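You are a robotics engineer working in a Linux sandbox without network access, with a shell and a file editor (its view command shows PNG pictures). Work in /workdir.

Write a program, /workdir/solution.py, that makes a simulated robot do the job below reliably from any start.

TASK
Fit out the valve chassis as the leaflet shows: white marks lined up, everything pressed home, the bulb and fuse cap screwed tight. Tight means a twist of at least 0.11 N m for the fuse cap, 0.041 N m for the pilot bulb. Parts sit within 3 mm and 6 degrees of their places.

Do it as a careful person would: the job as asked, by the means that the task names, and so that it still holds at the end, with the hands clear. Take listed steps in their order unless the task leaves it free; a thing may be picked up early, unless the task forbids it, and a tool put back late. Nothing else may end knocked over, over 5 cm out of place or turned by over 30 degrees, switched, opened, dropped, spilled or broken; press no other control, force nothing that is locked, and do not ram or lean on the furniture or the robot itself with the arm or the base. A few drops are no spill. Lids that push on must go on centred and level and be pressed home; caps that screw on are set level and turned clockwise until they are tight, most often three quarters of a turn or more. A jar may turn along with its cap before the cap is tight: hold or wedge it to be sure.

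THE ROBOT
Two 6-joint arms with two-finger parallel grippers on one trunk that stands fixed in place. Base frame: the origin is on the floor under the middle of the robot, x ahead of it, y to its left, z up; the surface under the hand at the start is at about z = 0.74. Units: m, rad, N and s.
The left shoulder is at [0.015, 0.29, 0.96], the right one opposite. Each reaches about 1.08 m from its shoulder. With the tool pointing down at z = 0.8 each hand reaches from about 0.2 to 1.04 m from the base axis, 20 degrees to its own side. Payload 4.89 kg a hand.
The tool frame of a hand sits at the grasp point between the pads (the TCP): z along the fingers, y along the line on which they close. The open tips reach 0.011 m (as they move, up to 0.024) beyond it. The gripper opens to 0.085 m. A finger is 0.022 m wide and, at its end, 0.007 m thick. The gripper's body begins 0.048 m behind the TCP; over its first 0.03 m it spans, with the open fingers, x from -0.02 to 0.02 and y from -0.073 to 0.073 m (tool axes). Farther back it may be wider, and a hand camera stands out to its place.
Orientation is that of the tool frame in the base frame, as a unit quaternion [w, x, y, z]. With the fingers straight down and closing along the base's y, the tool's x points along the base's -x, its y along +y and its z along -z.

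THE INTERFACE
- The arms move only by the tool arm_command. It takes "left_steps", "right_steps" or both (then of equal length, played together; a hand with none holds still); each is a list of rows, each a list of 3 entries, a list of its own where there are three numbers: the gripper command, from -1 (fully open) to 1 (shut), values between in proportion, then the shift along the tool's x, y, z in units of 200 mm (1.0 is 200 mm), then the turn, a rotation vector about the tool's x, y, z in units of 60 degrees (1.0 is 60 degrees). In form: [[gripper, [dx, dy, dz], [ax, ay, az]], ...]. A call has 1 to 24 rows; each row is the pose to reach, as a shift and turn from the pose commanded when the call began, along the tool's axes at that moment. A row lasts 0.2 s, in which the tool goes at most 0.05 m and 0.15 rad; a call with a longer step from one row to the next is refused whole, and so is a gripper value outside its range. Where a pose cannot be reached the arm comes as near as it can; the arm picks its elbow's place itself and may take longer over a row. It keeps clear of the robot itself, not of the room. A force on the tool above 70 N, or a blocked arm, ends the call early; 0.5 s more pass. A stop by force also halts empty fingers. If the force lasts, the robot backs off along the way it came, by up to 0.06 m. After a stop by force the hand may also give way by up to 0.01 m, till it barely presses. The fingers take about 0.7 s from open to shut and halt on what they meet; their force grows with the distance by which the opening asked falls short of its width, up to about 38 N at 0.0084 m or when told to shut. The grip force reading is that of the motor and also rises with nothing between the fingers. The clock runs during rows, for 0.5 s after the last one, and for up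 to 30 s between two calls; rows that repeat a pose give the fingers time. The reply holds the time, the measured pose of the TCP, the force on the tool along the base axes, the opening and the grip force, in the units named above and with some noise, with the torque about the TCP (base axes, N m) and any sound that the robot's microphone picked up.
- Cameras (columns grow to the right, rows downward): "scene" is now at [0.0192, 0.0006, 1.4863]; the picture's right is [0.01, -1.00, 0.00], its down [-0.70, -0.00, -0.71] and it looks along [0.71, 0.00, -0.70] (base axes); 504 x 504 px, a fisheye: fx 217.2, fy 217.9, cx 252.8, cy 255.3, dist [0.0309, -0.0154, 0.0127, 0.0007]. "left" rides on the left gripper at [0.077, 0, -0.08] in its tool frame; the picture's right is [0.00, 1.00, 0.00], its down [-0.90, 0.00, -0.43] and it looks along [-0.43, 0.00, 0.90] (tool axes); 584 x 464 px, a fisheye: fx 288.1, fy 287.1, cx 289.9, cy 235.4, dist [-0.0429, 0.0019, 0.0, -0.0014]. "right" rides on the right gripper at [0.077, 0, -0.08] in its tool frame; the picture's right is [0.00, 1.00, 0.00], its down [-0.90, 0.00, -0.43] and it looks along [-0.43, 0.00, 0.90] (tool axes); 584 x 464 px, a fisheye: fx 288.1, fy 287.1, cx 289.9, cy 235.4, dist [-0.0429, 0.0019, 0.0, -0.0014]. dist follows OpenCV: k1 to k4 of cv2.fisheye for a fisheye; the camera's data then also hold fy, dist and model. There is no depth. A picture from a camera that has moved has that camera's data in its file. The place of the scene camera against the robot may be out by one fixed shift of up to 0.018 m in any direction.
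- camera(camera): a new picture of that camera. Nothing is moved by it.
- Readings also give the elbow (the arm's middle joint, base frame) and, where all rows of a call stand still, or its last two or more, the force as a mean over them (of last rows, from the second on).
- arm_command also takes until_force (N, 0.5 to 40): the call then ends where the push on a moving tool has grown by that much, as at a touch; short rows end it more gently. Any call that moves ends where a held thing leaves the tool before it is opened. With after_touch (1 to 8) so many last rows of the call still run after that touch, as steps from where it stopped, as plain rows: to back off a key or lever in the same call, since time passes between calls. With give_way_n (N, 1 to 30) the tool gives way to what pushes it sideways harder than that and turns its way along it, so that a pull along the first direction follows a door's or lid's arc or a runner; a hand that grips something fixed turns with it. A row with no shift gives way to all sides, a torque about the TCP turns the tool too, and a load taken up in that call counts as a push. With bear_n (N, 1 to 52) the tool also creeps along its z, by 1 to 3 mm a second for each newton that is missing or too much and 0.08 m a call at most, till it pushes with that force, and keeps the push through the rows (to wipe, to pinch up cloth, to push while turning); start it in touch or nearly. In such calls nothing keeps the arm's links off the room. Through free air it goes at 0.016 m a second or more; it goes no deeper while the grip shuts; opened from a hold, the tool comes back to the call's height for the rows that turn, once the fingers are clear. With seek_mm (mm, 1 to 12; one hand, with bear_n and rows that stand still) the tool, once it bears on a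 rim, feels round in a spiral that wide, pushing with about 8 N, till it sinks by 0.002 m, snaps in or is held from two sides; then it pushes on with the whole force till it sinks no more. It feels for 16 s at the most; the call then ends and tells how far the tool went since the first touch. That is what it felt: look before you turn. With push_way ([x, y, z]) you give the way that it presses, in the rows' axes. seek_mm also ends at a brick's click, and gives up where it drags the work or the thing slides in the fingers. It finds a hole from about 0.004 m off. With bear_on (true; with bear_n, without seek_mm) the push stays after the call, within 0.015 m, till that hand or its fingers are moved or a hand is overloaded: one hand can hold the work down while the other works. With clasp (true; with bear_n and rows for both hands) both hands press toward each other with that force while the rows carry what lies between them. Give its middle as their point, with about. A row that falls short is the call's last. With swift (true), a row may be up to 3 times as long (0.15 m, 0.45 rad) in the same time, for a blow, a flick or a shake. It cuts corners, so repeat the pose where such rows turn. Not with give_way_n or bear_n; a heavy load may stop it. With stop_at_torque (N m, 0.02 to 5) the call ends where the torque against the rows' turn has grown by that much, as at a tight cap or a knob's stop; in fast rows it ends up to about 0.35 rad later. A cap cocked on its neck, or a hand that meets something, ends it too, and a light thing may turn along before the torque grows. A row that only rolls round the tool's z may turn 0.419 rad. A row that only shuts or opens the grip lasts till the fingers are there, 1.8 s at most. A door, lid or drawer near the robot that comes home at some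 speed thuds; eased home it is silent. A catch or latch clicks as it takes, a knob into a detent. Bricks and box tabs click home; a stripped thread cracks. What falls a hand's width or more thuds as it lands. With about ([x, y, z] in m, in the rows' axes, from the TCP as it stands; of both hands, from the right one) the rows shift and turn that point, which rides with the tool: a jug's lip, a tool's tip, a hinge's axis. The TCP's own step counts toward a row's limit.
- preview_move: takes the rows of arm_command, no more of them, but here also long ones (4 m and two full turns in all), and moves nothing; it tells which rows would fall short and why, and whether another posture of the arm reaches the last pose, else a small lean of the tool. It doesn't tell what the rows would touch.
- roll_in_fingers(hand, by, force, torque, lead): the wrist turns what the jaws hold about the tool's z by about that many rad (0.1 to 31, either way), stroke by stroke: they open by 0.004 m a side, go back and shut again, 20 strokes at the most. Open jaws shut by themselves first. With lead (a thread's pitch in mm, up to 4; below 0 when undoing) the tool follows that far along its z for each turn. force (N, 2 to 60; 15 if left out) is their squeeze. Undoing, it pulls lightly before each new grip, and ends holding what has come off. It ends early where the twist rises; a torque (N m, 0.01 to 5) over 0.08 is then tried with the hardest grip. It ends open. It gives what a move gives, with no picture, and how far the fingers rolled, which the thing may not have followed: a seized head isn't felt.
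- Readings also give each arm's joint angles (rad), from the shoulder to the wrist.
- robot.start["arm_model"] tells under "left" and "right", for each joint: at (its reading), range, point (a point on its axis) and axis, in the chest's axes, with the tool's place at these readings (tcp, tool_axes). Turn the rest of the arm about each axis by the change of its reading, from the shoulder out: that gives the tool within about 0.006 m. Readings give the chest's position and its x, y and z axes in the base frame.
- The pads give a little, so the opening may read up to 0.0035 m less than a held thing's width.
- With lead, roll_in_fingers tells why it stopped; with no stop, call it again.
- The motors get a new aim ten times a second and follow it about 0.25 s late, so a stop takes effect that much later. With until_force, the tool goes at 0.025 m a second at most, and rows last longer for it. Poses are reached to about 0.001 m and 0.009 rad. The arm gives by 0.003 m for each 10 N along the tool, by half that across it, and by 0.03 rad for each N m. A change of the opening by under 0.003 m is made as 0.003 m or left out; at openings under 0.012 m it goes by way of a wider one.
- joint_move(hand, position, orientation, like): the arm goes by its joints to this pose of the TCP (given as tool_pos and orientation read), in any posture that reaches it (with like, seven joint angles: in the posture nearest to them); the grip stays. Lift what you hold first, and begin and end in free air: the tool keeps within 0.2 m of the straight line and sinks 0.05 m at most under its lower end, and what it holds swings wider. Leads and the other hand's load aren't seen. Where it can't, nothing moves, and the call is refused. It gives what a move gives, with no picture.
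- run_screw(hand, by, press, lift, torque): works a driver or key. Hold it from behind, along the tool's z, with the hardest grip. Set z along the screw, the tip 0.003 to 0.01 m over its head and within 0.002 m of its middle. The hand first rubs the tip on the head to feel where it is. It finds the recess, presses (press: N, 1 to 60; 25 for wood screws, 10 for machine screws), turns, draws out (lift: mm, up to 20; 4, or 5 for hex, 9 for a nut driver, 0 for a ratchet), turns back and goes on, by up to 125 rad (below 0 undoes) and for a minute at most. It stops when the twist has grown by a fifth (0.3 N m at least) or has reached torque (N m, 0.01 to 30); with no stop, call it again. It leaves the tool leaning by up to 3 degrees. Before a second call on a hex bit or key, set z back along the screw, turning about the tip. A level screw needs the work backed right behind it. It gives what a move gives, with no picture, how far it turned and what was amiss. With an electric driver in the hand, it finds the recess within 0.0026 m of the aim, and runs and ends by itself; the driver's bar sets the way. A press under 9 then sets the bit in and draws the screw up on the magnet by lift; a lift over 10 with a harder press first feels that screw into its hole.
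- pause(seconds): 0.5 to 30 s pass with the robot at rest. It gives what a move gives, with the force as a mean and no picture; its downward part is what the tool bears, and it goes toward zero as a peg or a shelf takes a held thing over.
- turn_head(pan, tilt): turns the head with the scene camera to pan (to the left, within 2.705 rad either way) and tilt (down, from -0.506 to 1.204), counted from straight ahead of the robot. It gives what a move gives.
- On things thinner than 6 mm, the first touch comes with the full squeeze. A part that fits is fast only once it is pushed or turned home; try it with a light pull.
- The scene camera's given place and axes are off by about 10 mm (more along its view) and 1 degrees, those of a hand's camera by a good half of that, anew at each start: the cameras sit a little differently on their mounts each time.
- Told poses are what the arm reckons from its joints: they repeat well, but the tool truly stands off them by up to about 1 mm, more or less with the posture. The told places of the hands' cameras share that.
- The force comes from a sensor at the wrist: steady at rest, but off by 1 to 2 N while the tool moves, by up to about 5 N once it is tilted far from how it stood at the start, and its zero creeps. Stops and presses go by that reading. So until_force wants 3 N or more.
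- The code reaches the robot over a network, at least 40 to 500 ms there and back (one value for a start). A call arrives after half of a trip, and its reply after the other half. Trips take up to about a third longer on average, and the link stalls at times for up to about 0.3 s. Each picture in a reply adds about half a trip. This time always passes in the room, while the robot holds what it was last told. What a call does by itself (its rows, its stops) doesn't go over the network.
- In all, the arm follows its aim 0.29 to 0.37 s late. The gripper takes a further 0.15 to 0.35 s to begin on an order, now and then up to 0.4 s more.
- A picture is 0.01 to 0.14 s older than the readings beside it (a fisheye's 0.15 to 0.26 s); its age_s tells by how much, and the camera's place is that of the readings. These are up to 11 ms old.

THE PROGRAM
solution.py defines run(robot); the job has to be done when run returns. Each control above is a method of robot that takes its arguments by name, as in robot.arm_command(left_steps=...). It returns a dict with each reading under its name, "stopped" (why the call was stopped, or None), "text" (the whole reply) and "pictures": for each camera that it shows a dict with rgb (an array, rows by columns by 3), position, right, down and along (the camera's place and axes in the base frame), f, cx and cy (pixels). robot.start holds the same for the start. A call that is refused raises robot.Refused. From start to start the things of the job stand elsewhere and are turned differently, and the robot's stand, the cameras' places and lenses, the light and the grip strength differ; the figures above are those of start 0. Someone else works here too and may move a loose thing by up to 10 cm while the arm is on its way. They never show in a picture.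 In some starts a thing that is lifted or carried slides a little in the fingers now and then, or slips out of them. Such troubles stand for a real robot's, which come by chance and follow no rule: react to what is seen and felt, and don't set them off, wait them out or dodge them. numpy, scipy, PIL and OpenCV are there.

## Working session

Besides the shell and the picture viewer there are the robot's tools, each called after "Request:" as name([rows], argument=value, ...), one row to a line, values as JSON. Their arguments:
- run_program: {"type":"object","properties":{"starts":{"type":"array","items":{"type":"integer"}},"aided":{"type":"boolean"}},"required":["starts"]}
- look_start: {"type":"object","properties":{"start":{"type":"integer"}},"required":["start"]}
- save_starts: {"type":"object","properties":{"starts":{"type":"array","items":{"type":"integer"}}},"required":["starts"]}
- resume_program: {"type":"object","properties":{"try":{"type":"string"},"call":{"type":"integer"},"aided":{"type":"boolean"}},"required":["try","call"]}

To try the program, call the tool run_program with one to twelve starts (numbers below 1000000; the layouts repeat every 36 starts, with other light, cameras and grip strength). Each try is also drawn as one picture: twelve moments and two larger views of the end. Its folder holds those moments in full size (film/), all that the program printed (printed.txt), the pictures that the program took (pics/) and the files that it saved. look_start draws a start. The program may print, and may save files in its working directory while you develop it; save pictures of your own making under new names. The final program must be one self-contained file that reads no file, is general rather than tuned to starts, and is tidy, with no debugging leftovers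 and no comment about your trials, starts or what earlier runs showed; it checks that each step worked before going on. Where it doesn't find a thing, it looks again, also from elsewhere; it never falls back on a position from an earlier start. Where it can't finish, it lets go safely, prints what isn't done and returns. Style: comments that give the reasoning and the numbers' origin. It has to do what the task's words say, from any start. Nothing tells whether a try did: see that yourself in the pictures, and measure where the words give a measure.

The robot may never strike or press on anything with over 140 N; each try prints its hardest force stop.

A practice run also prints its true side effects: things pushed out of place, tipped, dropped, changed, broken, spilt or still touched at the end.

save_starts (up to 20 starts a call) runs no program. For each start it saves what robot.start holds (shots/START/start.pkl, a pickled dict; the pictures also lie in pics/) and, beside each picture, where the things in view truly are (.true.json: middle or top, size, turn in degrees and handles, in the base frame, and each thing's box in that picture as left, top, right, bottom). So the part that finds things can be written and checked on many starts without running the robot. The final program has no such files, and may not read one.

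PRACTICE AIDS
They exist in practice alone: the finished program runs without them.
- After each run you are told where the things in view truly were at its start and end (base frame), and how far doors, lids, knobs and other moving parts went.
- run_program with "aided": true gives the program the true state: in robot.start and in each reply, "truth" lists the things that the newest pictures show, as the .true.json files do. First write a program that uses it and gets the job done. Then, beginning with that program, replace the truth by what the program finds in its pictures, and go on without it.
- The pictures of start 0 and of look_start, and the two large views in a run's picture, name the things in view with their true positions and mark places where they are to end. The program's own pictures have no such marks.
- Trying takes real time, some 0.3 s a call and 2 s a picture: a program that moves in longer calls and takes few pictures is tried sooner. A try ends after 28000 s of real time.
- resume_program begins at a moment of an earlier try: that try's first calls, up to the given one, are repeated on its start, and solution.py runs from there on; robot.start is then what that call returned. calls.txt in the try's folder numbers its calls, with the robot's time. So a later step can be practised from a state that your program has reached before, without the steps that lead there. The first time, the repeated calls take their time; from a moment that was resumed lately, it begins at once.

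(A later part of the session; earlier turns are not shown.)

```bash
cd /workdir; cat src/00_head* src/10_geometry* src/20_robot_model* src/30_things*
```

```text
"""Fit out the valve chassis as its leaflet shows.

The two hand cameras are calibrated on the chassis, and every part on the bench is found by
fitting its shape to the pictures. Then, in the leaflet's order, each part is picked up, measured
in the hand by the other hand's camera (its white mark too), handed over until it is held by its
top, and felt into its seat. It is pressed until it snaps or screwed until the twist stops the
wrist, and a touch on its top checks that it is home. After a trouble the program looks again and
goes on from what it finds.
"""

import itertools
from collections import Counter
from functools import cached_property, lru_cache
from typing import NamedTuple

import cv2
import numpy as np
from scipy import ndimage
from scipy.spatial.transform import Rotation
from scipy.stats import qmc

MM = 0.001
DEG = np.pi / 180
X, Y, Z = np.eye(3)
CORNERS = np.array(list(itertools.product((-1, 1), repeat=3)))
ROLLS = np.arange(0, 360, 15) * DEG
RANDOM = np.random.default_rng(0)


# ---------------------------------------------------------------- geometry
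# Poses are 4 x 4 matrices. These helpers also take whole stacks of them.

def norm(v):
    return np.linalg.norm(v, axis=-1)


def unit(v):
    v = np.asarray(v, float)
    return v / np.maximum(norm(v), 1e-12)[..., None]


def turn(vector):
    """Rotation matrix of a rotation vector."""
    vector = np.array(vector, float)
    return Rotation.from_rotvec(vector.reshape(-1, 3)).as_matrix().reshape(vector.shape[:-1] + (3, 3))


def turn_of(T):
    """Rotation vector of a pose or a rotation matrix."""
    R = T[..., :3, :3]
    return Rotation.from_matrix(R.reshape(-1, 3, 3)).as_rotvec().reshape(R.shape[:-1])


def pose(p=(0, 0, 0), R=np.eye(3)):
    p = np.asarray(p, float)
    T = np.zeros(np.broadcast_shapes(p.shape[:-1], R.shape[:-2]) + (4, 4))
    T[..., :3, :3], T[..., :3, 3], T[..., 3, 3] = R, p, 1
    return T


def spin(axis, angle):
    return pose(R=turn(np.multiply.outer(angle, axis)))


def nudge(x):
    """Pose from six numbers: a shift and a rotation vector."""
    return pose(x[..., :3], turn(x[..., 3:6]))


def inv(T):
    return np.linalg.inv(T)


def place(T, points):
    """Points (n, 3) carried by the pose or poses T."""
    return points @ np.swapaxes(T[..., :3, :3], -1, -2) + T[..., None, :3, 3]


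def axes(z, x):
    """Rotation with this z axis and its x axis as near to x as can be."""
    z = unit(z)
    x = unit(x - z * np.sum(z * x, -1, keepdims=True))
    z = np.broadcast_to(z, x.shape)
    return np.stack([x, np.cross(z, x), z], -1)


def level(heading):
    return np.stack([np.cos(heading), np.sin(heading), np.zeros_like(heading)], -1)


def grid(*values):
    """All combinations of the values, one flat array for each."""
    return [g.ravel() for g in np.meshgrid(*values, indexing="ij")]


def angle_between(a, b):
    return np.arccos(np.clip(np.sum(unit(a) * unit(b), -1), -1, 1))


def between(a, b, shares):
    """Poses on the straight way from a to b."""
    step = inv(a) @ b
    return a @ pose(np.outer(shares, step[:3, 3]), turn(np.outer(shares, turn_of(step))))


def backed(tools, distance):
    return tools @ pose(-Z * distance)


# ---------------------------------------------------------------- shapes
# One description of each thing serves to find it, to measure it and to keep clear of it.

class Solid(NamedTuple):
    """A box, or (with radii at its lower and upper end) a cone frustum about its z."""
    colour: str
    T: np.ndarray
    half: np.ndarray
    radii: tuple = None
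    rims: tuple = (True, True)  # whether the edges round each end show; a box may lack its upright ones

    def radius(self, z):
        return np.mean(self.radii) + (self.radii[1] - self.radii[0]) * z / (2 * self.half[2])

    def gap(self, points):
        """Signed distance of the points from the surface."""
        p = (points - self.T[:3, 3]) @ self.T[:3, :3]
        if self.radii:
            h = self.half[2]
            d = np.stack([np.hypot(p[..., 0], p[..., 1]) - self.radius(np.clip(p[..., 2], -h, h)),
                          np.abs(p[..., 2]) - h], -1)
        else:
            d = np.abs(p) - self.half
        return norm(np.maximum(d, 0)) + np.minimum(d.max(-1), 0)

    def hit(self, eye, rays, grow):
        """Distance along each ray to the solid, grown by that much; infinite where it misses."""
        o, d = (eye - self.T[:3, 3]) @ self.T[:3, :3], rays @ self.T[:3, :3]
        d = np.where(np.abs(d) < 1e-9, 1e-9, d)
        half = np.maximum(self.half + grow, 0)
        ends = np.stack([(-half - o) / d, (half - o) / d])
        near, far = ends.min(0).max(1), ends.max(0).min(1)
        if self.radii:
            a, b = np.sum(d[:, :2] ** 2, 1), d[:, :2] @ o[:2]
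            root = b * b - a * (o[:2] @ o[:2] - max(min(self.radii) + grow, 0) ** 2)
            chord = np.sqrt(np.maximum(root, 0))
            near, far = np.maximum(near, (-b - chord) / a), np.minimum(far, (-b + chord) / a)
        return np.where((near < far) & (near > 0), near, np.inf)

    def faces(self):
        """Areas of the side and the two ends, or of the box's six faces."""
        x, y, z = self.half
        if self.radii:
            r0, r1 = self.radii
            return np.pi * np.array([(r0 + r1) * np.hypot(2 * z, r1 - r0), r0 * r0, r1 * r1])
        return 4 * np.repeat([y * z, x * z, x * y], 2)

    def on_face(self, face, u, v):
        """Points and normals on a face, for u and v between 0 and 1."""
        if not self.radii:
            normal = np.eye(3)[face // 2] * (1 if face % 2 else -1) + np.zeros((len(u), 1))
            p = np.insert(np.stack([2 * u - 1, 2 * v - 1], 1), face // 2, 0, 1)
            p = (p + normal) * self.half
        elif face == 0:
            z, out = (2 * v - 1) * self.half[2], level(2 * np.pi * u)
            p = out * self.radius(z)[:, None] + np.outer(z, Z)
            normal = unit(out * 2 * self.half[2] + Z * (self.radii[0] - self.radii[1]))
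        else:
            normal = Z * (1 if face == 2 else -1) + np.zeros((len(u), 1))
            p = level(2 * np.pi * u) * np.sqrt(v)[:, None] * self.radii[face - 1] + normal * self.half[2]
        return place(self.T, p), normal @ self.T[:3, :3].T

    def outline(self, eye, step):
        """Points and tangents along the edges and, seen from eye, along the limbs."""
        def spaced(length, least):
            n = max(least, int(length / step))
            return (np.arange(n) + 0.5) / n

        lines, found = [], []
        if self.radii:
            o, h = (eye - self.T[:3, 3]) @ self.T[:3, :3], self.half[2]
            for r, z, shows in zip(self.radii, (-h, h), self.rims):
                if shows:
                    out = level(2 * np.pi * spaced(2 * np.pi * r, 12))
                    found.append((out * r + Z * z, np.cross(Z, out)))
            cosine = self.radius(o[2]) / np.hypot(o[0], o[1])
            if abs(cosine) < 1 and h > 0.5 * MM:
                for side in (-1, 1):
                    out = level(np.arctan2(o[1], o[0]) + side * np.arccos(cosine))
                    lines.append((out * self.radii[0] - Z * h, out * self.radii[1] + Z * h))
        else:
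            lines = [(a * self.half, b * self.half) for a, b in itertools.combinations(CORNERS, 2)
                     if np.sum(a != b) == 1 and norm((a - b) * self.half) > 2.5 * MM
                     and (all(self.rims) or a[2] == b[2])]
        for a, b in lines:
            along = spaced(norm(b - a), 2)[:, None]
            found.append((a + along * (b - a), unit(b - a) + 0 * along))
        if not found:
            return np.zeros((0, 3)), np.zeros((0, 3))
        points, tangents = map(np.vstack, zip(*found))
        return place(self.T, points), tangents @ self.T[:3, :3].T


def box(colour, xs, ys, zs, T=np.eye(4)):
    """A box between these limits, in mm."""
    limits = np.array([xs, ys, zs]) * MM
    return Solid(colour, T @ pose(limits.mean(1)), np.ptp(limits, axis=1) / 2)


def rod(colour, zs, radius, at=(0, 0), top_radius=None, rims=(True, True)):
    """An upright cylinder or frustum, in mm."""
    radii = (radius * MM, (top_radius or radius) * MM)
    half = np.array([max(radii), max(radii), (zs[1] - zs[0]) * MM / 2])
    return Solid(colour, pose(np.array([*at, np.mean(zs)]) * MM), half, radii, rims)


def lathe(colour, *profile):
    """Frustums through the (z, radius) points of a smooth profile, in mm."""
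    last = len(profile) - 2
    return [rod(colour, (a[0], b[0]), a[1], top_radius=b[1], rims=(i == 0, i == last))
            for i, (a, b) in enumerate(zip(profile, profile[1:]))]


def bar(a, b, half_x, half_y):
    """A box from point a to point b, in mm, with its x near the frame's."""
    a, b = np.array(a, float), np.array(b, float)
    return box("robot", (-half_x, half_x), (-half_y, half_y), (0, norm(b - a)), pose(a * MM, axes(b - a, X)))


class Shape:
    def __init__(self, *solids):
        self.solids = solids
        self.centres = np.array([s.T[:3, 3] for s in solids])
        self.sizes = np.array([norm(s.half) for s in solids])
        corners = np.array([place(s.T, s.half * CORNERS) for s in solids])
        self.lows, self.highs = corners.min(1), corners.max(1)

    def gap(self, points, within):
        """Distance of each point from the shape, or `within` if that is less."""
        gaps = np.full(points.shape[:-1], float(within))
        near = np.all((points > self.lows.min(0) - within) & (points < self.highs.max(0) + within), -1)
        if near.any():
            p = points[near]
            close = np.all((self.highs > p.min(0) - within) & (self.lows < p.max(0) + within), 1)
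            gaps[near] = np.min([gaps[near]] + [s.gap(p) for s in itertools.compress(self.solids, close)], 0)
        return gaps

    @cached_property
    def hull(self):
        """Points on the edges and faces: enough of them to test for contact."""
        edges = np.vstack([s.outline(Y, 6 * MM)[0] for s in self.solids])
        return np.vstack([edges[self.gap(edges, MM) > -0.2 * MM], self.skin[0][:int(self.skin[3] / (15 * MM) ** 2)]])

    def hits(self, eye, rays, grow=0.0):
        """For each solid: the rays that pass near it and their distances to it."""
        for solid, centre, size in zip(self.solids, self.centres, self.sizes + abs(grow)):
            d = centre - eye
            cone = np.sqrt(d @ d - size * size) if d @ d > size * size else -np.inf
            near = np.flatnonzero(rays @ d.astype(rays.dtype) > cone)
            if len(near):
                yield solid, near, solid.hit(eye, rays[near], grow)

    @cached_property
    def skin(self):
        """Evenly spread points of the outer surface: places, normals, colours, and their whole area.

        They come from a Halton sequence, so that the first few hundred are evenly spread too."""
        faces = [(s, f) for s in self.solids for f in range(len(s.faces()))]
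        bounds = np.cumsum(np.concatenate([[0]] + [s.faces() for s in self.solids]))
        u, v = qmc.Halton(2, scramble=False).random(3000).T
        v = v * bounds[-1]
        points, normals, colours = np.zeros((len(u), 3)), np.zeros((len(u), 3)), np.zeros(len(u), int)
        for (solid, face), low, high in zip(faces, bounds, bounds[1:]):
            on = (v >= low) & (v < high)
            points[on], normals[on] = solid.on_face(face, u[on], (v[on] - low) / (high - low))
            colours[on] = COLOUR[solid.colour]
        outer = self.gap(points + normals * 0.05 * MM, MM) > 0
        return (points[outer].astype(np.float32), normals[outer].astype(np.float32), colours[outer],
                bounds[-1] * outer.mean())


class Thing:
    """A shape at a pose in the room."""

    def __init__(self, name, shape, T):
        self.name, self.shape, self.T = name, shape, T
        self.marked = False  # whether its white mark or its hole has been seen, so that it's known which way it points

    @property
    def middle(self):
        return place(self.T, (self.shape.lows.min(0) + self.shape.highs.max(0))[None] / 2)[0]

    def gap(self, points, within):
        return self.shape.gap((points - self.T[:3, 3]) @ self.T[:3, :3], within)

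    def hits(self, eye, rays, grow=0.0):
        R = self.T[:3, :3]
        return self.shape.hits((eye - self.T[:3, 3]) @ R, rays @ R.astype(rays.dtype), grow)


# ---------------------------------------------------------------- the robot's body
# Link lengths and joint ranges are those of robot.start["arm_model"]; the ranges are narrowed
# so that the elbow and the wrist stay clear of their stretched (singular) postures, and the
# camera of its own forearm.

SIDE = {"left": 1, "right": -1}
OTHER = {"left": "right", "right": "left"}
UPPER_ARM, FOREARM, WRIST_OFFSET, WRIST, HAND = 0.425, 0.392, 0.134, 0.100, 0.242
JOINT_LOW = np.array([-1.5, -1.0, 0.30, 0.3, 0.25, -2.93])
JOINT_HIGH = np.array([1.3, 1.75, 2.65, 4.5, 2.38, 2.93])
FULL_OPENING = 0.085


def shoulder(hand):
    return np.array([0.06, 0.42 * SIDE[hand], 0.96])


def forward(hand, q):
    """Tool pose at the joint angles q, and the ends of the arm's links as (a, b, radius)."""
    s = SIDE[hand]
    swing, lift, elbow, pitch, yaw, roll = np.moveaxis(q, -1, 0)[..., None]
    out = level(-s * swing[..., 0])
    inward = -s * np.cross(Z, out)
    slope = lift + elbow - pitch
    ahead, down = out * np.cos(slope) - Z * np.sin(slope), -Z * np.cos(slope) - out * np.sin(slope)
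    knee = shoulder(hand) + UPPER_ARM * (np.sin(lift) * out + np.cos(lift) * Z)
    cuff = knee + FOREARM * (np.sin(lift + elbow) * out + np.cos(lift + elbow) * Z)
    bend = cuff + WRIST_OFFSET * inward
    wrist = bend + WRIST * ahead
    z = down * np.sin(yaw) + inward * np.cos(yaw)
    x = -ahead * np.cos(roll) + s * np.cross(z, ahead) * np.sin(roll)
    # The robot's own guard keeps the other wrist well off the upper arm and the elbow, so these get 25 mm more.
    links = [(shoulder(hand) + 0.138 * inward, knee + 0.138 * inward, 0.085),
             (knee - 0.02 * inward, knee + 0.16 * inward, 0.09), (knee, cuff, 0.048),
             (cuff - 0.02 * inward, bend, 0.048), (bend - 0.02 * ahead, wrist, 0.048),
             (wrist - 0.02 * z, wrist + 0.085 * z, 0.046)]
    return pose(wrist + HAND * z, axes(z, x)), links


def inverse(hand, T):
    """Joint angles, elbow up, for the tool poses T; NaN where the arm can't take them."""
    s, z = SIDE[hand], T[..., :3, 2]
    wrist = T[..., :3, 3] - HAND * z - shoulder(hand)
    with np.errstate(invalid="ignore", divide="ignore"):
        heading = np.arctan2(wrist[..., 1], wrist[..., 0]) + s * np.arcsin(WRIST_OFFSET / norm(wrist[..., :2]))
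        out = level(heading)
        yaw = np.arccos(np.clip(np.sum(z * -s * np.cross(Z, out), -1), -1, 1))
        slope = np.arctan2(-np.sum(z * out, -1), -z[..., 2])
        ahead = out * np.cos(slope)[..., None] - Z * np.sin(slope)[..., None]
        r, h = np.sum((wrist - WRIST * ahead) * out, -1), (wrist - WRIST * ahead)[..., 2]
        elbow = np.arccos((r * r + h * h - UPPER_ARM ** 2 - FOREARM ** 2) / (2 * UPPER_ARM * FOREARM))
        lift = np.arctan2(r, h) - np.arctan2(FOREARM * np.sin(elbow), UPPER_ARM + FOREARM * np.cos(elbow))
        x = T[..., :3, 0]
        roll = s * np.arctan2(np.sum(np.cross(ahead, x) * z, -1), -np.sum(ahead * x, -1))
        return np.stack([-s * heading, lift, elbow, lift + elbow - slope, yaw, roll], -1)


def room_in_joints(q):
    """How far the joint nearest to a limit is from it; negative beyond it or out of reach."""
    return np.nan_to_num(np.minimum(q - JOINT_LOW, JOINT_HIGH - q).min(-1), nan=-1.0)


def tip_reach(opening):
    """How far the finger tips stand beyond the TCP: they swing on 57.5 mm links (11 to 24 mm)."""
    return np.sqrt(0.0575 ** 2 - (0.037 - (FULL_OPENING - opening) / 2) ** 2) - 0.033


@lru_cache(maxsize=None)
def hand_shape(opening_mm):
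    """The gripper in its tool frame, from the task's figures and from side views of it."""
    y, tip = opening_mm / 2, tip_reach(opening_mm * MM) / MM
    swing = np.arcsin((y - 5.5) / 57.5)
    crank = np.array([30.6 + 31.5 * np.cos(0.57 - swing), -83.5 + 31.5 * np.sin(0.57 - swing)])
    solids = [box("robot", (-19, 19), (-38, 38), (-100, -75)), box("robot", (-19, 19), (-18, 18), (-75, -56)),
              rod("robot", (-160, -96), 39), box("robot", (-52, -26), (-16, 16), (-116, -80)),
              bar((35, 0, -117), (72, 0, -100), 6, 8), bar((89, 0, -107), (77, 0, -80), 15, 15)]
    for s in (-1, 1):
        solids += [box("robot", (-11, 11), (s * y, s * (y + 7.5)), (tip - 38, tip)),
                   bar((0, s * (y + 6), tip - 20), (0, s * (y + 9), tip - 46), 11, 4.5),
                   bar((0, s * (y + 2), tip - 42), (0, s * (y + 31), tip - 53), 13.5, 6),
                   bar((0, s * 13, -78), (0, s * (y + 7), tip - 42), 19.5, 6),
                   bar((0, s * (y + 25), tip - 49), (0, s * crank[0], crank[1] - 4), 13.5, 6.5),
                   bar((0, s * 30, -84), (0, s * crank[0], crank[1]), 13.5, 7)]
    return Shape(*solids)


def gripper(opening):
    return hand_shape(int(round(np.clip(opening, 0, FULL_OPENING) / MM)))


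# ---------------------------------------------------------------- the things of the job
# Sizes in mm, measured in close pictures. A part's frame has its origin at the end that goes
# in first, z along the part and -y toward its white mark.

BENCH_TOP = 0.74
DECK, SOCKET_TOP = 40, 54.5


def plug(colour, radius, top):
    return [rod("pins", (2, 14), 9.3, rims=(False, False)), rod(colour, (0, 14), 3.9, rims=(True, False)),
            rod(colour, (14, top), radius)]


def rounded(colour, half, radius, zs):
    """A square prism with rounded upright edges."""
    flat = half - radius
    return [box(colour, (-x, x), (-y, y), zs)._replace(rims=(False, False)) for x, y in ((half, flat), (flat, half))] + [
        rod(colour, zs, radius, at, rims=(False, False)) for at in itertools.product((-flat, flat), repeat=2)]


SHAPES = {
    "rectifier": Shape(*plug("red", 16, 30), *lathe("glass", (30, 14), (47, 16.8), (64, 19.5), (72, 18), (84, 13)),
                       *lathe("mirror", (84, 13), (96, 12), (103, 5))),
    "capacitor": Shape(*plug("black", 15.5, 26), rod("blue", (26, 83), 16), rod("mirror", (83, 84), 14)),
    "output valve": Shape(*plug("black", 16, 30), rod("glass", (30, 86), 14.5),
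                          *lathe("mirror", (86, 14.5), (92.5, 10.5), (95, 3))),
    "small valve": Shape(*plug("yellow", 14.5, 30), rod("glass", (30, 67), 13),
                         *lathe("mirror", (67, 13), (73.5, 9.5), (76, 3))),
    "coil": Shape(*plug("black", 14, 20), *rounded("copper", 16, 4, (20, 76)),
                  *[box("label", (-x, x), (-y, y), (40, 58)) for x, y in ((12, 16.1), (16.1, 12))]),
    "can": Shape(rod("dark", (0, 0.3), 18), rod("silver", (0.3, 80.7), 19), rod("mirror", (80.7, 81), 18),
                 rod("dark", (81, 81.1), 5.5, rims=(False, True))),
    "bulb": Shape(rod("brass", (0, 8), 4), *lathe("opal", (8, 6), (24, 6), (27, 4.5))),
    "fuse": Shape(rod("steel", (0, 32), 3)),
    "hood": Shape(rod("maroon", (0, 0.3), 8.5), rod("lacquer", (0.3, 3), 10.5), rod("lacquer", (3, 34), 10)),
    "fuse cap": Shape(rod("black", (0, 21), 10)),
    "small knob": Shape(rod("dark", (0, 0.2), 3.2), rod("brown", (0.2, 17.8), 12.5), rod("brass", (17.8, 18), 7.3)),
    "tuning knob": Shape(rod("dark", (0, 0.2), 3.2), rod("ivory", (0.2, 17.8), 16.7), rod("brass", (17.8, 18), 9.8)),
}

# Places on the chassis: x to the right and y to the back of one who reads its labels.
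PLAIN_SOCKETS = [(-62, 66), (0, 66), (62, 66), (124, 66), (-62, 0), (62, 0)]
SKIRTED_SOCKETS = [(-124, 0), (0, 0), (124, 0)]
FUSE_HOLDER, LAMP_HOLDER, SHAFTS = (-128, -66), (-68, -66), [(0, -66), (62, -66), (124, -66)]


def chassis_solids():
    yield box("side", (-166, 166), (-98, 98), (0, DECK - 0.5))
    yield box("deck", (-166, 166), (-98, 98), (DECK - 0.5, DECK))
    for x, y in PLAIN_SOCKETS + SKIRTED_SOCKETS:
        if (x, y) in SKIRTED_SOCKETS:
            yield rod("deck", (DECK, SOCKET_TOP - 2), 17, (x, y))
        yield rod("socket", (SOCKET_TOP - 2 if (x, y) in SKIRTED_SOCKETS else DECK, SOCKET_TOP), 17, (x, y))
        yield rod("black", (SOCKET_TOP, SOCKET_TOP + 0.1), 4.3, (x, y), rims=(False, True))
        yield box("paper", (x - 1.75, x + 1.75), (y - 16.9, y - 9.9), (SOCKET_TOP, SOCKET_TOP + 0.3))
    yield box("black", (-156, -92), (50, 75), (DECK, 94.5))
    yield box("yellow", (-143, -104), (37, 88), (48, 86))
    yield rod("black", (DECK, 61), 7, FUSE_HOLDER)
    yield rod("black", (DECK, 43), 11, LAMP_HOLDER)
    yield rod("steel", (43, 55.5), 8.2, LAMP_HOLDER)
    for at in SHAFTS:
        yield rod("brass", (DECK, 42), 7, at)
        yield rod("steel", (42, 55.5), 2.7, at)


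SHAPES["chassis"] = Shape(*chassis_solids())
SHAPES["rack"] = Shape(box("wood", (-93, 93), (-93, 93), (0, 20)),
                       *[rod("hole", (20, 20.1), 10.5, at, rims=(False, True))
                         for at in itertools.product((-62, 0, 62), repeat=2)])
SHAPES["board"] = Shape(box("wood", (-93, 93), (-93, 93), (0, 16)))
FUSE_WELL = np.array([-66, 61.5, 4]) * MM  # the floor of the board's well for the fuse
# An A3 sheet that leans back by 19 degrees on a like sheet; x points away from the reader. It is
# found by its face. After that its pixels are ignored, and it is given a wide berth.
SHAPES["leaflet"] = Shape(box("paper", (0, 1), (-210, 210), (0, 297), spin(Y, 19 * DEG)))
LEAFLET_STAND = Shape(*[box("room", (-8, 8), (-220, 220), (0, 307), pose(X * x * MM, turn(Y * lean * DEG)))
                        for x, lean in ((0, 19), (194, -19))], box("room", (10, 190), (-220, 220), (0, 20)))


def length_of(name):
    return max(s.T[2, 3] + s.half[2] for s in SHAPES[name].solids)


class Kind(NamedTuple):
    """How a part is held and where it ends, in mm; heights are those of its foot over the bench."""
    depths: tuple  # how far down from its top the finger tips go, to put it in
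    hold: float  # the length over which the pads should hold it
    rim: float  # height at which it meets its seat if it is off the middle
    inside: float  # below this height it has found its way in
    home: float
    funnel: float = 0  # depth of the chamfer that leads it in
    over: float = 0  # height of the part that it goes over
    pins: float = 0  # length of its pins; parts with pins are keyed and marked
    hole: tuple = ()  # where only a hole tells its ends apart: a radius within it, and two round it
    snaps: bool = True
    torque: float = 0  # N m at which a screwed part is tight


# A plug's spigot goes 3.5 mm into the socket before its key decides; it is in once it is 5 mm down.
PLUG = dict(rim=SOCKET_TOP, inside=SOCKET_TOP - 5, home=41, pins=14)
KNOB = Kind((11, 8, 6.5), 9, rim=55.5, inside=50, home=44, funnel=3.5, hole=(1.5, 4.5, 6))
KINDS = {
    "rectifier": Kind((48, 44), 12, **PLUG),
    "capacitor": Kind((24, 17), 18, **PLUG),
    "output valve": Kind((30, 23), 18, **PLUG),
    "small valve": Kind((27, 21), 16, **PLUG),
    "coil": Kind((22, 15), 18, **PLUG),
    "can": Kind((22, 15), 18, rim=SOCKET_TOP, inside=48, home=DECK, over=117, hole=(4, 10, 15)),
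    "bulb": Kind((14, 11, 8), 8, rim=55.5, inside=53.3, home=47.3, snaps=False, torque=0.041),
    "fuse": Kind((9, 7), 8, rim=61, inside=46, home=DECK, funnel=3, snaps=False),
    "hood": Kind((18, 12, 9), 12, rim=55.5, inside=51, home=44.7, over=74.5, hole=(4, 8, 10)),
    "fuse cap": Kind((12, 9, 7), 9, rim=61, inside=58.8, home=53.5, over=72, hole=(4, 7.5, 9), snaps=False, torque=0.11),
    "small knob": KNOB,
    "tuning knob": KNOB,
}

# The leaflet's steps, in its order.
JOB = [("rectifier", (-62, 66)), ("capacitor", (0, 66)), ("output valve", (62, 66)), ("output valve", (124, 66)),
       *[("small valve", at) for at in SKIRTED_SOCKETS], ("coil", (-62, 0)), ("coil", (62, 0)),
       *[("can", at) for at in SKIRTED_SOCKETS], ("bulb", LAMP_HOLDER), ("fuse", FUSE_HOLDER),
       ("hood", LAMP_HOLDER), ("fuse cap", FUSE_HOLDER),
       ("small knob", SHAFTS[0]), ("small knob", SHAFTS[1]), ("tuning knob", SHAFTS[2])]
```

```bash
cd /workdir; cat src/60_moving* src/70_grasps*
```

```text
# ---------------------------------------------------------------- moving

class Trouble(Exception):
    """A step didn't work; the text says what was seen or felt."""


class Arm:
    """An arm at each of a stack of tool poses, as points and balls, to test its gaps."""

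    def __init__(self, name, tools, opening, load=None, fine=True):
        self.tools, self.shapes = tools, [(gripper(opening), np.eye(4))] + ([load] if load else [])
        points = np.vstack([place(T, shape.hull if fine else shape.skin[0][:250]) for shape, T in self.shapes])
        self.points = place(tools, points)
        # Only the finger tips are known to a millimetre; farther back the hand gets up to 3 mm more.
        self.padding = np.clip((-points[:, 2] - 10 * MM) / 10, 0, 3 * MM)
        q = inverse(name, tools)
        self.reached = room_in_joints(q) > -0.05
        links = forward(name, np.nan_to_num(q, nan=1.0))[1]
        self.balls = np.concatenate([np.linspace(a, b, n, axis=1) for (a, b, _), n in zip(links, BALLS)], 1)
        self.radii = np.repeat([radius for _, _, radius in links], BALLS)

    def gaps(self, things, within=0.02):
        """The gap to each thing (first axis) at each pose."""
        gaps = np.full((len(things) + 1, len(self.tools)), within)
        for points, radii in ((self.points, self.padding), (self.balls, self.radii)):
            low, high = points.min((0, 1)), points.max((0, 1))
            for row, thing in zip(gaps, things):
                size = norm(thing.shape.highs.max(0) - thing.shape.lows.min(0)) / 2
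                if norm(np.clip(thing.middle, low, high) - thing.middle) < size + within + radii.max():
                    row[:] = np.minimum(row, (thing.gap(points, within + radii.max()) - radii).min(1))
        return np.where(self.reached, gaps, -1.0)

    def gap_to(self, other, within=0.02):
        """The gap to the other arm at each pair of poses."""
        gap = (norm(self.balls[:, :, None] - other.balls[:, None]) - self.radii[:, None] - other.radii).min((1, 2))
        for a, b in ((self, other), (other, self)):
            for shape, T in a.shapes:
                frame = inv(a.tools @ T)
                gap = np.minimum(gap, shape.gap(place(frame, b.points), within).min(1))
                gap = np.minimum(gap, (shape.gap(place(frame, b.balls), 0.1) - b.radii).min(1))
        return gap


BALLS = (6, 3, 8, 3, 3, 4)  # along each link
ROW_SHIFT, ROW_TURN = 0.046, 0.138  # a row may go 0.05 m and 0.15 rad
GUARD = 6  # N: well over the 2 N by which the force reading wanders in a move
TRAVEL_GAP = 0.018


def first_good(order, test, most=300, batch=12):
    """The first index of that order that passes the test, which takes them by batches."""
    for start in range(0, min(len(order), most), batch):
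        good = test(order[start:start + batch])
        if good.any():
            return order[start + good.argmax()]
    return None


def ranked(costs):
    return np.argsort(costs)[:np.isfinite(costs).sum()]


class Hand:
    def __init__(self, name, start):
        self.name, self.offset = name, np.zeros(3)  # offset: from this arm's reckoning to the common frame
        self.read(start)
        self.aim, self.asked = self.tool, FULL_OPENING
        told = start["pictures"][name]
        self.mount = inv(self.tool) @ pose(told["position"], axes(told["along"], np.array(told["right"])))
        self.part, self.grip = None, None  # what it holds, and that thing's pose in the tool's frame
        self.way_out = None  # while it is in among things: the pose in free air that it came from
        self.rest = pose([0.48, 0.5 * SIDE[name], 1.02], axes(-Z, -X))

    def read(self, reply):
        w, *xyz = reply[self.name + "_orientation"]
        self.tool = pose(reply[self.name + "_tool_pos"] + self.offset, Rotation.from_quat([*xyz, w]).as_matrix())
        self.opening = reply[self.name + "_width"]
        self.force, self.torque = (np.array(reply[f"{self.name}_wrist_{k}"]) for k in ("force", "torque"))

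    def at(self, tools, fine=False):
        """This arm as it is now, but at these tool poses."""
        if self.part:
            return Arm(self.name, tools, self.opening, (self.part.shape, self.grip), fine)
        return Arm(self.name, tools, max(self.opening, self.asked), None, fine)

    def body(self):
        """The hand and the arm as things that may hide others."""
        links = forward(self.name, np.nan_to_num(inverse(self.name, self.tool), nan=1.0))[1]
        return [Thing("hand", gripper(self.opening), self.tool)] + [
            Thing("link", Shape(rod("robot", (-15, norm(b - a) / MM + 15), radius / MM)),
                  pose(a, axes(b - a, np.array([0.3, 0.5, 0.8])))) for a, b, radius in links]

    def strain(self, tools):
        """What it costs to go to these poses: a little for the way, more near the joints' limits."""
        q = inverse(self.name, tools)
        room = room_in_joints(q)
        way = np.abs(q - np.nan_to_num(inverse(self.name, self.aim))) @ [1, 1, 1, 1, 1, 0.5]
        return np.where(room > 0, 0.04 * way + np.maximum(1 - room / 0.2, 0) ** 2 / 2, np.inf)


class Mover:
    """Moves both arms among the things that it knows of."""

    def __init__(self, robot):
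        self.robot, self.reply = robot, robot.start
        self.halt = None  # why the last move was stopped
        self.snapped = False  # whether a snap has been heard since this was last cleared
        self.hands = [Hand(name, robot.start) for name in SIDE]
        self.things = [ENDLESS_BENCH]
        self.doubtful = []  # places where things may no longer be as they were seen

    def other(self, hand):
        return self.hands[hand is self.hands[0]]

    def note(self, reply):
        self.reply, self.snapped = reply, self.snapped or "snap" in reply["text"]
        for hand in self.hands:
            hand.read(reply)

    def play(self, paths, hold=0, **options):
        """Take each hand through its poses, one a row, and hold the last. False if the call was stopped."""
        paths = {hand: np.concatenate([path] + [path[-1:]] * hold) for hand, path in paths.items()}
        while len(next(iter(paths.values()))):
            rows = {hand: inv(hand.aim) @ path[:24] for hand, path in paths.items()}
            # A rotation vector jumps at half a turn, so a call ends before that.
            count = min(int(np.cumprod(norm(turn_of(r)) < 2.6).sum()) for r in rows.values())
            steps = {hand.name + "_steps": [[1 - 2 * hand.asked / FULL_OPENING, (T[:3, 3] / 0.2).round(6).tolist(),
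                                             (turn_of(T) / (60 * DEG)).round(6).tolist()] for T in r[:count]]
                     for hand, r in rows.items()}
            self.note(self.robot.arm_command(**steps, **options))
            # Rows count from the commanded pose. Where the robot has changed that by itself, or has
            # had time to settle on it, the measured pose stands for it.
            self.halt = self.reply["stopped"] or ("out of reach" in self.reply["text"] and "a pose was out of reach")
            settled = hold >= 2 and all(len(path) == count for path in paths.values())
            for hand, path in paths.items():
                hand.aim = hand.tool if self.halt or "bear_n" in options or settled else path[count - 1]
            self.notice_losses()
            if self.halt:
                return False
            paths = {hand: path[count:] for hand, path in paths.items()}
        return True

    def notice_losses(self):
        """Jaws that are told to shut do so once the part has left them; it takes them a moment."""
        for hand in self.hands:
            if hand.part and self.halt and "force" not in self.halt:
                self.note(self.robot.pause(seconds=1.5))
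            if hand.part and hand.opening < 1.5 * MM:
                name, hand.part = hand.part.name, None
                self.doubtful.append(place(hand.tool, hand.grip[None, :3, 3])[0])
                raise Trouble(f"the {name} left the {hand.name} hand")

    def glide(self, hand, goal, step=ROW_SHIFT, turn_step=ROW_TURN, **options):
        """Go straight to a pose."""
        way = inv(hand.aim) @ goal
        count = int(max(norm(way[:3, 3]) / step, norm(turn_of(way)) / turn_step)) + 1
        return self.play({hand: between(hand.aim, goal, np.arange(1, count + 1) / count)}, **options)

    def stay(self, hand, rows=2, **options):
        return self.play({hand: hand.aim[None]}, hold=rows, **options)

    def set_jaws(self, hand, opening):
        hand.asked = float(np.clip(opening, 0, FULL_OPENING))
        self.stay(hand, 0)

    def leg(self, a, b, least):
        """Tool poses of both arms between two postures (2 x 6 joint angles), at most a row apart."""
        shares = np.linspace(0, 1, 41)
        for _ in range(2):
            tools = [forward(h.name, q0 + np.outer(shares, q1 - q0))[0] for h, q0, q1 in zip(self.hands, a, b)]
            ways = np.array([inv(T[:-1]) @ T[1:] for T in tools])
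            rows = np.maximum(norm(ways[..., :3, 3]) / ROW_SHIFT, norm(turn_of(ways)) / ROW_TURN).max(0)
            done = np.concatenate([[0], np.cumsum(rows + 1e-9)])
            shares = np.interp(np.linspace(0, done[-1], int(done[-1] * least) + 2), done, shares)
        return tools

    def clearance(self, tools):
        left, right = (hand.at(T) for hand, T in zip(self.hands, tools))
        return np.min([*left.gaps(self.things), *right.gaps(self.things), left.gap_to(right)], 0)

    def route(self, start, end):
        """Postures from start to end with a clear way from each to the next, or None."""
        def tools_at(q):
            return [forward(hand.name, angles[None])[0] for hand, angles in zip(self.hands, q)]

        def clear(a, b):
            gaps = self.clearance(self.leg(a, b, 1.5))
            # An end that lies nearer to something may keep that gap for the first few rows.
            ramp = 3 * MM * np.maximum(np.arange(len(gaps)) - 2, 0) - 1.5 * MM
            wanted = [ramp + (max(gap, 3 * MM) if q is start or q is end else 1.0)
                      for q, gap in ((a, gaps[0]), (b, gaps[-1]))]
            return np.all((gaps >= np.minimum(np.minimum(wanted[0], wanted[1][::-1]), TRAVEL_GAP))[int(a is start):])

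        def changed(q, change):
            new = np.array([inverse(h.name, change(h, T[0])) for h, T in zip(self.hands, tools_at(q))])
            return np.where(room_in_joints(new)[:, None] > 0, new, q)

        def stops():
            """First the obvious ones: one arm after the other, higher up, drawn back, at rest. Then any near a way."""
            rest = np.array([inverse(hand.name, hand.rest) for hand in self.hands])
            yield from np.array([[start[0], end[1]], [end[0], start[1]]])
            for shift in np.array([[0, 0, 0.07], [-0.03, 0.06, 0.1], [-0.1, 0.1, 0.15]]):
                for q in ((start + end) / 2, start, end):
                    yield changed(q, lambda hand, T: pose(shift * [1, SIDE[hand.name], 1]) @ T)
                    yield changed(q, lambda hand, T: backed(T, shift[2]))
            yield rest
            for tree in ways * 150:
                base = tree[RANDOM.integers(len(tree))][-1]
                q = base + RANDOM.random((2, 1)) ** 3 * (rest - base) + RANDOM.normal(0, 0.1, (2, 6))
                yield np.clip(q, JOINT_LOW, JOINT_HIGH)

        if clear(start, end):
            return [start, end]
        # Two trees of clear ways grow from the ends until a stop joins them.
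        ways = ([[start]], [[end]])
        for stop in stops():
            if self.clearance(tools_at(stop))[0] < TRAVEL_GAP:
                continue
            for tree in ways:
                near = tree[:1] + sorted(tree[1:], key=lambda way: norm((way[-1] - stop).ravel()))[:2]
                tree += itertools.islice((way + [stop] for way in near if clear(way[-1], stop)), 1)
            out, back = (tree[-1] for tree in ways)
            if out[-1] is back[-1]:
                return out + back[-2::-1]
        return None

    def travel(self, goals, hold=2):
        """Through free air to these tool poses; a hand without a goal goes to its resting place."""
        goals = [goals.get(hand, hand.rest) for hand in self.hands]
        start = np.array([inverse(hand.name, hand.aim) for hand in self.hands])
        end = np.array([inverse(hand.name, T) for hand, T in zip(self.hands, goals)])
        postures = self.route(start, end) if np.isfinite([start, end]).all() else None
        if postures is None:
            raise Trouble("no clear way for the arms")
        # Each leg begins with the end of the one before: a row of rest, so that no corner is cut.
        paths = np.concatenate([self.leg(a, b, 1) for a, b in zip(postures, postures[1:])], 1)[:, 1:]
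        if not self.play(dict(zip(self.hands, paths)), hold):
            raise Trouble("stopped on the way: " + self.halt)

    def look(self, hand):
        picture = self.robot.camera(camera=hand.name)["pictures"][hand.name]
        return self.view_of(hand, picture)

    def view_of(self, hand, picture):
        other = self.other(hand)
        return View(picture, hand.name, hand.tool, hand.mount, hand.body()[:1] + other.body(), other.tool)

    def vantage(self, hand, point, distance, side=Z, shun=(), things=None):
        """A tool pose whose camera sees the point, from near that side and not from the shunned places."""
        slant, heading, roll, farther = grid(np.arange(5, 60, 15) * DEG, *[np.arange(12) * 30 * DEG] * 2, [1, 1.3, 1.7])
        away = level(heading) * np.sin(slant)[:, None] + np.outer(np.cos(slant), Z)
        eyes = point + away * distance * farther[:, None]
        # The fingers fill the picture's lower part, so the point is put 15 degrees above its middle.
        tools = pose(eyes, axes(-away, level(roll))) @ spin(X, -15 * DEG) @ inv(hand.mount)
        costs = hand.strain(tools) + angle_between(away, side) + 2 * np.log(farther)
        for eye in shun:
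            costs += 4 * np.maximum(0.6 - angle_between(away, eye - point), 0)
        things = self.things if things is None else things

        def good(batch):
            return (hand.at(tools[batch]).gaps(self.things).min(0) > 0.015) & [
                unhidden(eye, point[None], things, [])[0] for eye in eyes[batch]]

        best = first_good(ranked(costs), good)
        return (np.inf, None) if best is None else (costs[best], tools[best])


# ---------------------------------------------------------------- grasps
# A grasp is the tool's pose in the part's frame.

PAD_HALF_WIDTH, PAD_LENGTH = 0.011, 0.0375


@lru_cache(maxsize=None)
def profile(name):
    """Places along the part, a millimetre apart, and its half width at each."""
    stations = np.arange(0.5 * MM, length_of(name), MM)
    radii = np.zeros(len(stations))
    for solid in SHAPES[name].solids:
        z = stations - solid.T[2, 3]
        radii = np.maximum(radii, (np.abs(z) <= solid.half[2]) * (solid.radius(z) if solid.radii else solid.half[0]))
    return stations, radii


def endwise(grasps):
    """Whether the jaws close along the part's axis, not across it. That serves only to get it away from a wall."""
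    return np.abs(grasps[..., 2, 1]) > 0.9


def pinch(name, grasps, tips=None):
    """For each grasp: the width between the pads, and the length of the line along which they hold.

    tips: how far the finger tips stand beyond the grasps' origins, if not as at the part's usual width."""
    stations, radii = profile(name)
    p = place(inv(grasps), np.outer(stations, Z))
    depth = (tip_reach(2 * np.median(radii)) if tips is None else tips) - p[..., 2]
    beyond = np.stack([np.abs(p[..., 0]) - PAD_HALF_WIDTH, np.maximum(-depth, depth - PAD_LENGTH)], -1)
    # A slice whose middle is beyond the pads may still meet them farther out, where it is thinner.
    out = (np.maximum(beyond - MM, 0) / (np.abs(grasps[..., None, 2, 2::-2]) + 0.01)).max(-1)
    radius = np.sqrt(np.maximum(radii ** 2 - out ** 2, 0)).max(-1)
    # The pads give by over a millimetre, so they also hold what is that much thinner. Pins are no handle.
    holding = (beyond.max(-1) < -MM) & (radii > radius[..., None] - 1.3 * MM) & (stations > KINDS[name].pins * MM)
    return np.where(endwise(grasps), length_of(name), 2 * radius), holding.sum(-1) * MM


def askew(name, grasps):
    """How much wider the square coil is between jaws that stand askew to its faces, which are 24 mm wide."""
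    return (name == "coil") * 0.024 * (np.abs(grasps[..., :2, 1]).sum(-1) - 1)


def shakiness(name, grasps):
    """What a grasp costs for holding the part over less than the wanted length."""
    held = pinch(name, grasps)[1] / (KINDS[name].hold * MM)
    return np.where(held > 0.35, 2.5 * np.maximum(1 - held, 0) ** 2, np.inf)


def lean_of(grasps):
    return angle_between(grasps[..., :3, 2], -Z)


class Grasps:
    """The usable grasps of one kind of part, all from its +x side; turning them about its axis gives the rest."""

    def __init__(self, name):
        kind, length = KINDS[name], length_of(name)
        short = length < 0.04
        # The pads may overhang a short part's end, to leave the more of it to the other hand.
        stations = np.arange(-5 * MM, length + 6 * MM, 2 * MM) if short else np.arange(2 * MM, length, 5 * MM)
        bites = np.unique(np.round(np.array([2, 4.5, 7, 10, 14, 19]).clip(0, profile(name)[1].max() / MM + 8))) * MM
        across = [0, np.pi], [0]
        sides = grid(np.arange(30, 151, 15) * DEG, stations, bites, *across)
        # Along the axis, and nearly so, the depth alone matters: from the top, and from the foot.
        depths = np.array(kind.depths) * MM
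        tops = grid(np.array([0, 10, 20, 30, 40]) * DEG, length - depths + 3 * MM, [3 * MM], *across)
        feet = grid(np.array([180, 165]) * DEG, depths + kind.pins * MM - 3 * MM, [3 * MM], *across)
        ends = grid([np.pi / 2], [length / 2] if short else [], bites[:2], [np.pi / 2, -np.pi / 2], np.arange(-9, 10, 3) * MM)
        lean, station, bite, twist, aside = np.concatenate([tops, feet, sides, ends], 1)
        z = -np.outer(np.sin(lean), X) - np.outer(np.cos(lean), Z)
        at_tips = pose(np.outer(station, Z) + z * bite[:, None] + np.outer(aside, Y), axes(z, np.cross(Y, z)))
        at_tips = at_tips @ spin(Z, twist)
        width = pinch(name, at_tips, 0.0)[0]
        tools = at_tips @ pose(np.outer(-tip_reach(width), Z))
        # Where the hand is: the stretch of the axis that it keeps the other hand from, and whether the part fits in.
        palm, (low, high) = np.zeros(len(tools)), np.zeros((2, len(tools)))
        for w in np.unique(np.round(width / (2 * MM))):
            rows = np.round(width / (2 * MM)) == w
            points = place(tools[rows], gripper(2 * w * MM + 4 * MM).hull)
            palm[rows] = SHAPES[name].gap(points, 0.01).min(1)
            near = norm(points[..., :2]) < w * MM + 0.016
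            low[rows], high[rows] = np.where(near, points[..., 2], 1).min(1), np.where(near, points[..., 2], -1).max(1)
        # Off its middle, a part's weight twists it in the jaws; a shallow bite or a thin end lets it squirt out.
        shallow = np.interp(bite, [2 * MM, 4 * MM, 9 * MM], [1.6, 0.33, 0]) * (np.sin(lean) > 0.7)
        cost = (shakiness(name, tools) + 5 * np.abs(station - length / 2) * np.sin(lean) + 50 * np.abs(aside)
                + shallow + 0.5 * (width < 1.5 * profile(name)[1].max()))
        keep = np.isfinite(cost) & (palm > 0)
        self.tools, self.width, self.cost, self.low, self.high = (a[keep] for a in (tools, width, cost, low, high))
        self.final = (np.arange(len(tools)) < len(tops[0]))[keep]
        self.rolls = np.arange(0, 360, 90 if name == "coil" else 15) * DEG

    def all_round(self, rows=True, rolls=None):
        """These rows at every roll: the grasps, and the row of each."""
        row, roll = grid(np.flatnonzero(np.broadcast_to(rows, len(self.tools))), self.rolls if rolls is None else rolls)
        return spin(Z, roll) @ self.tools[row], row


grasps_of = lru_cache(maxsize=None)(Grasps)
```

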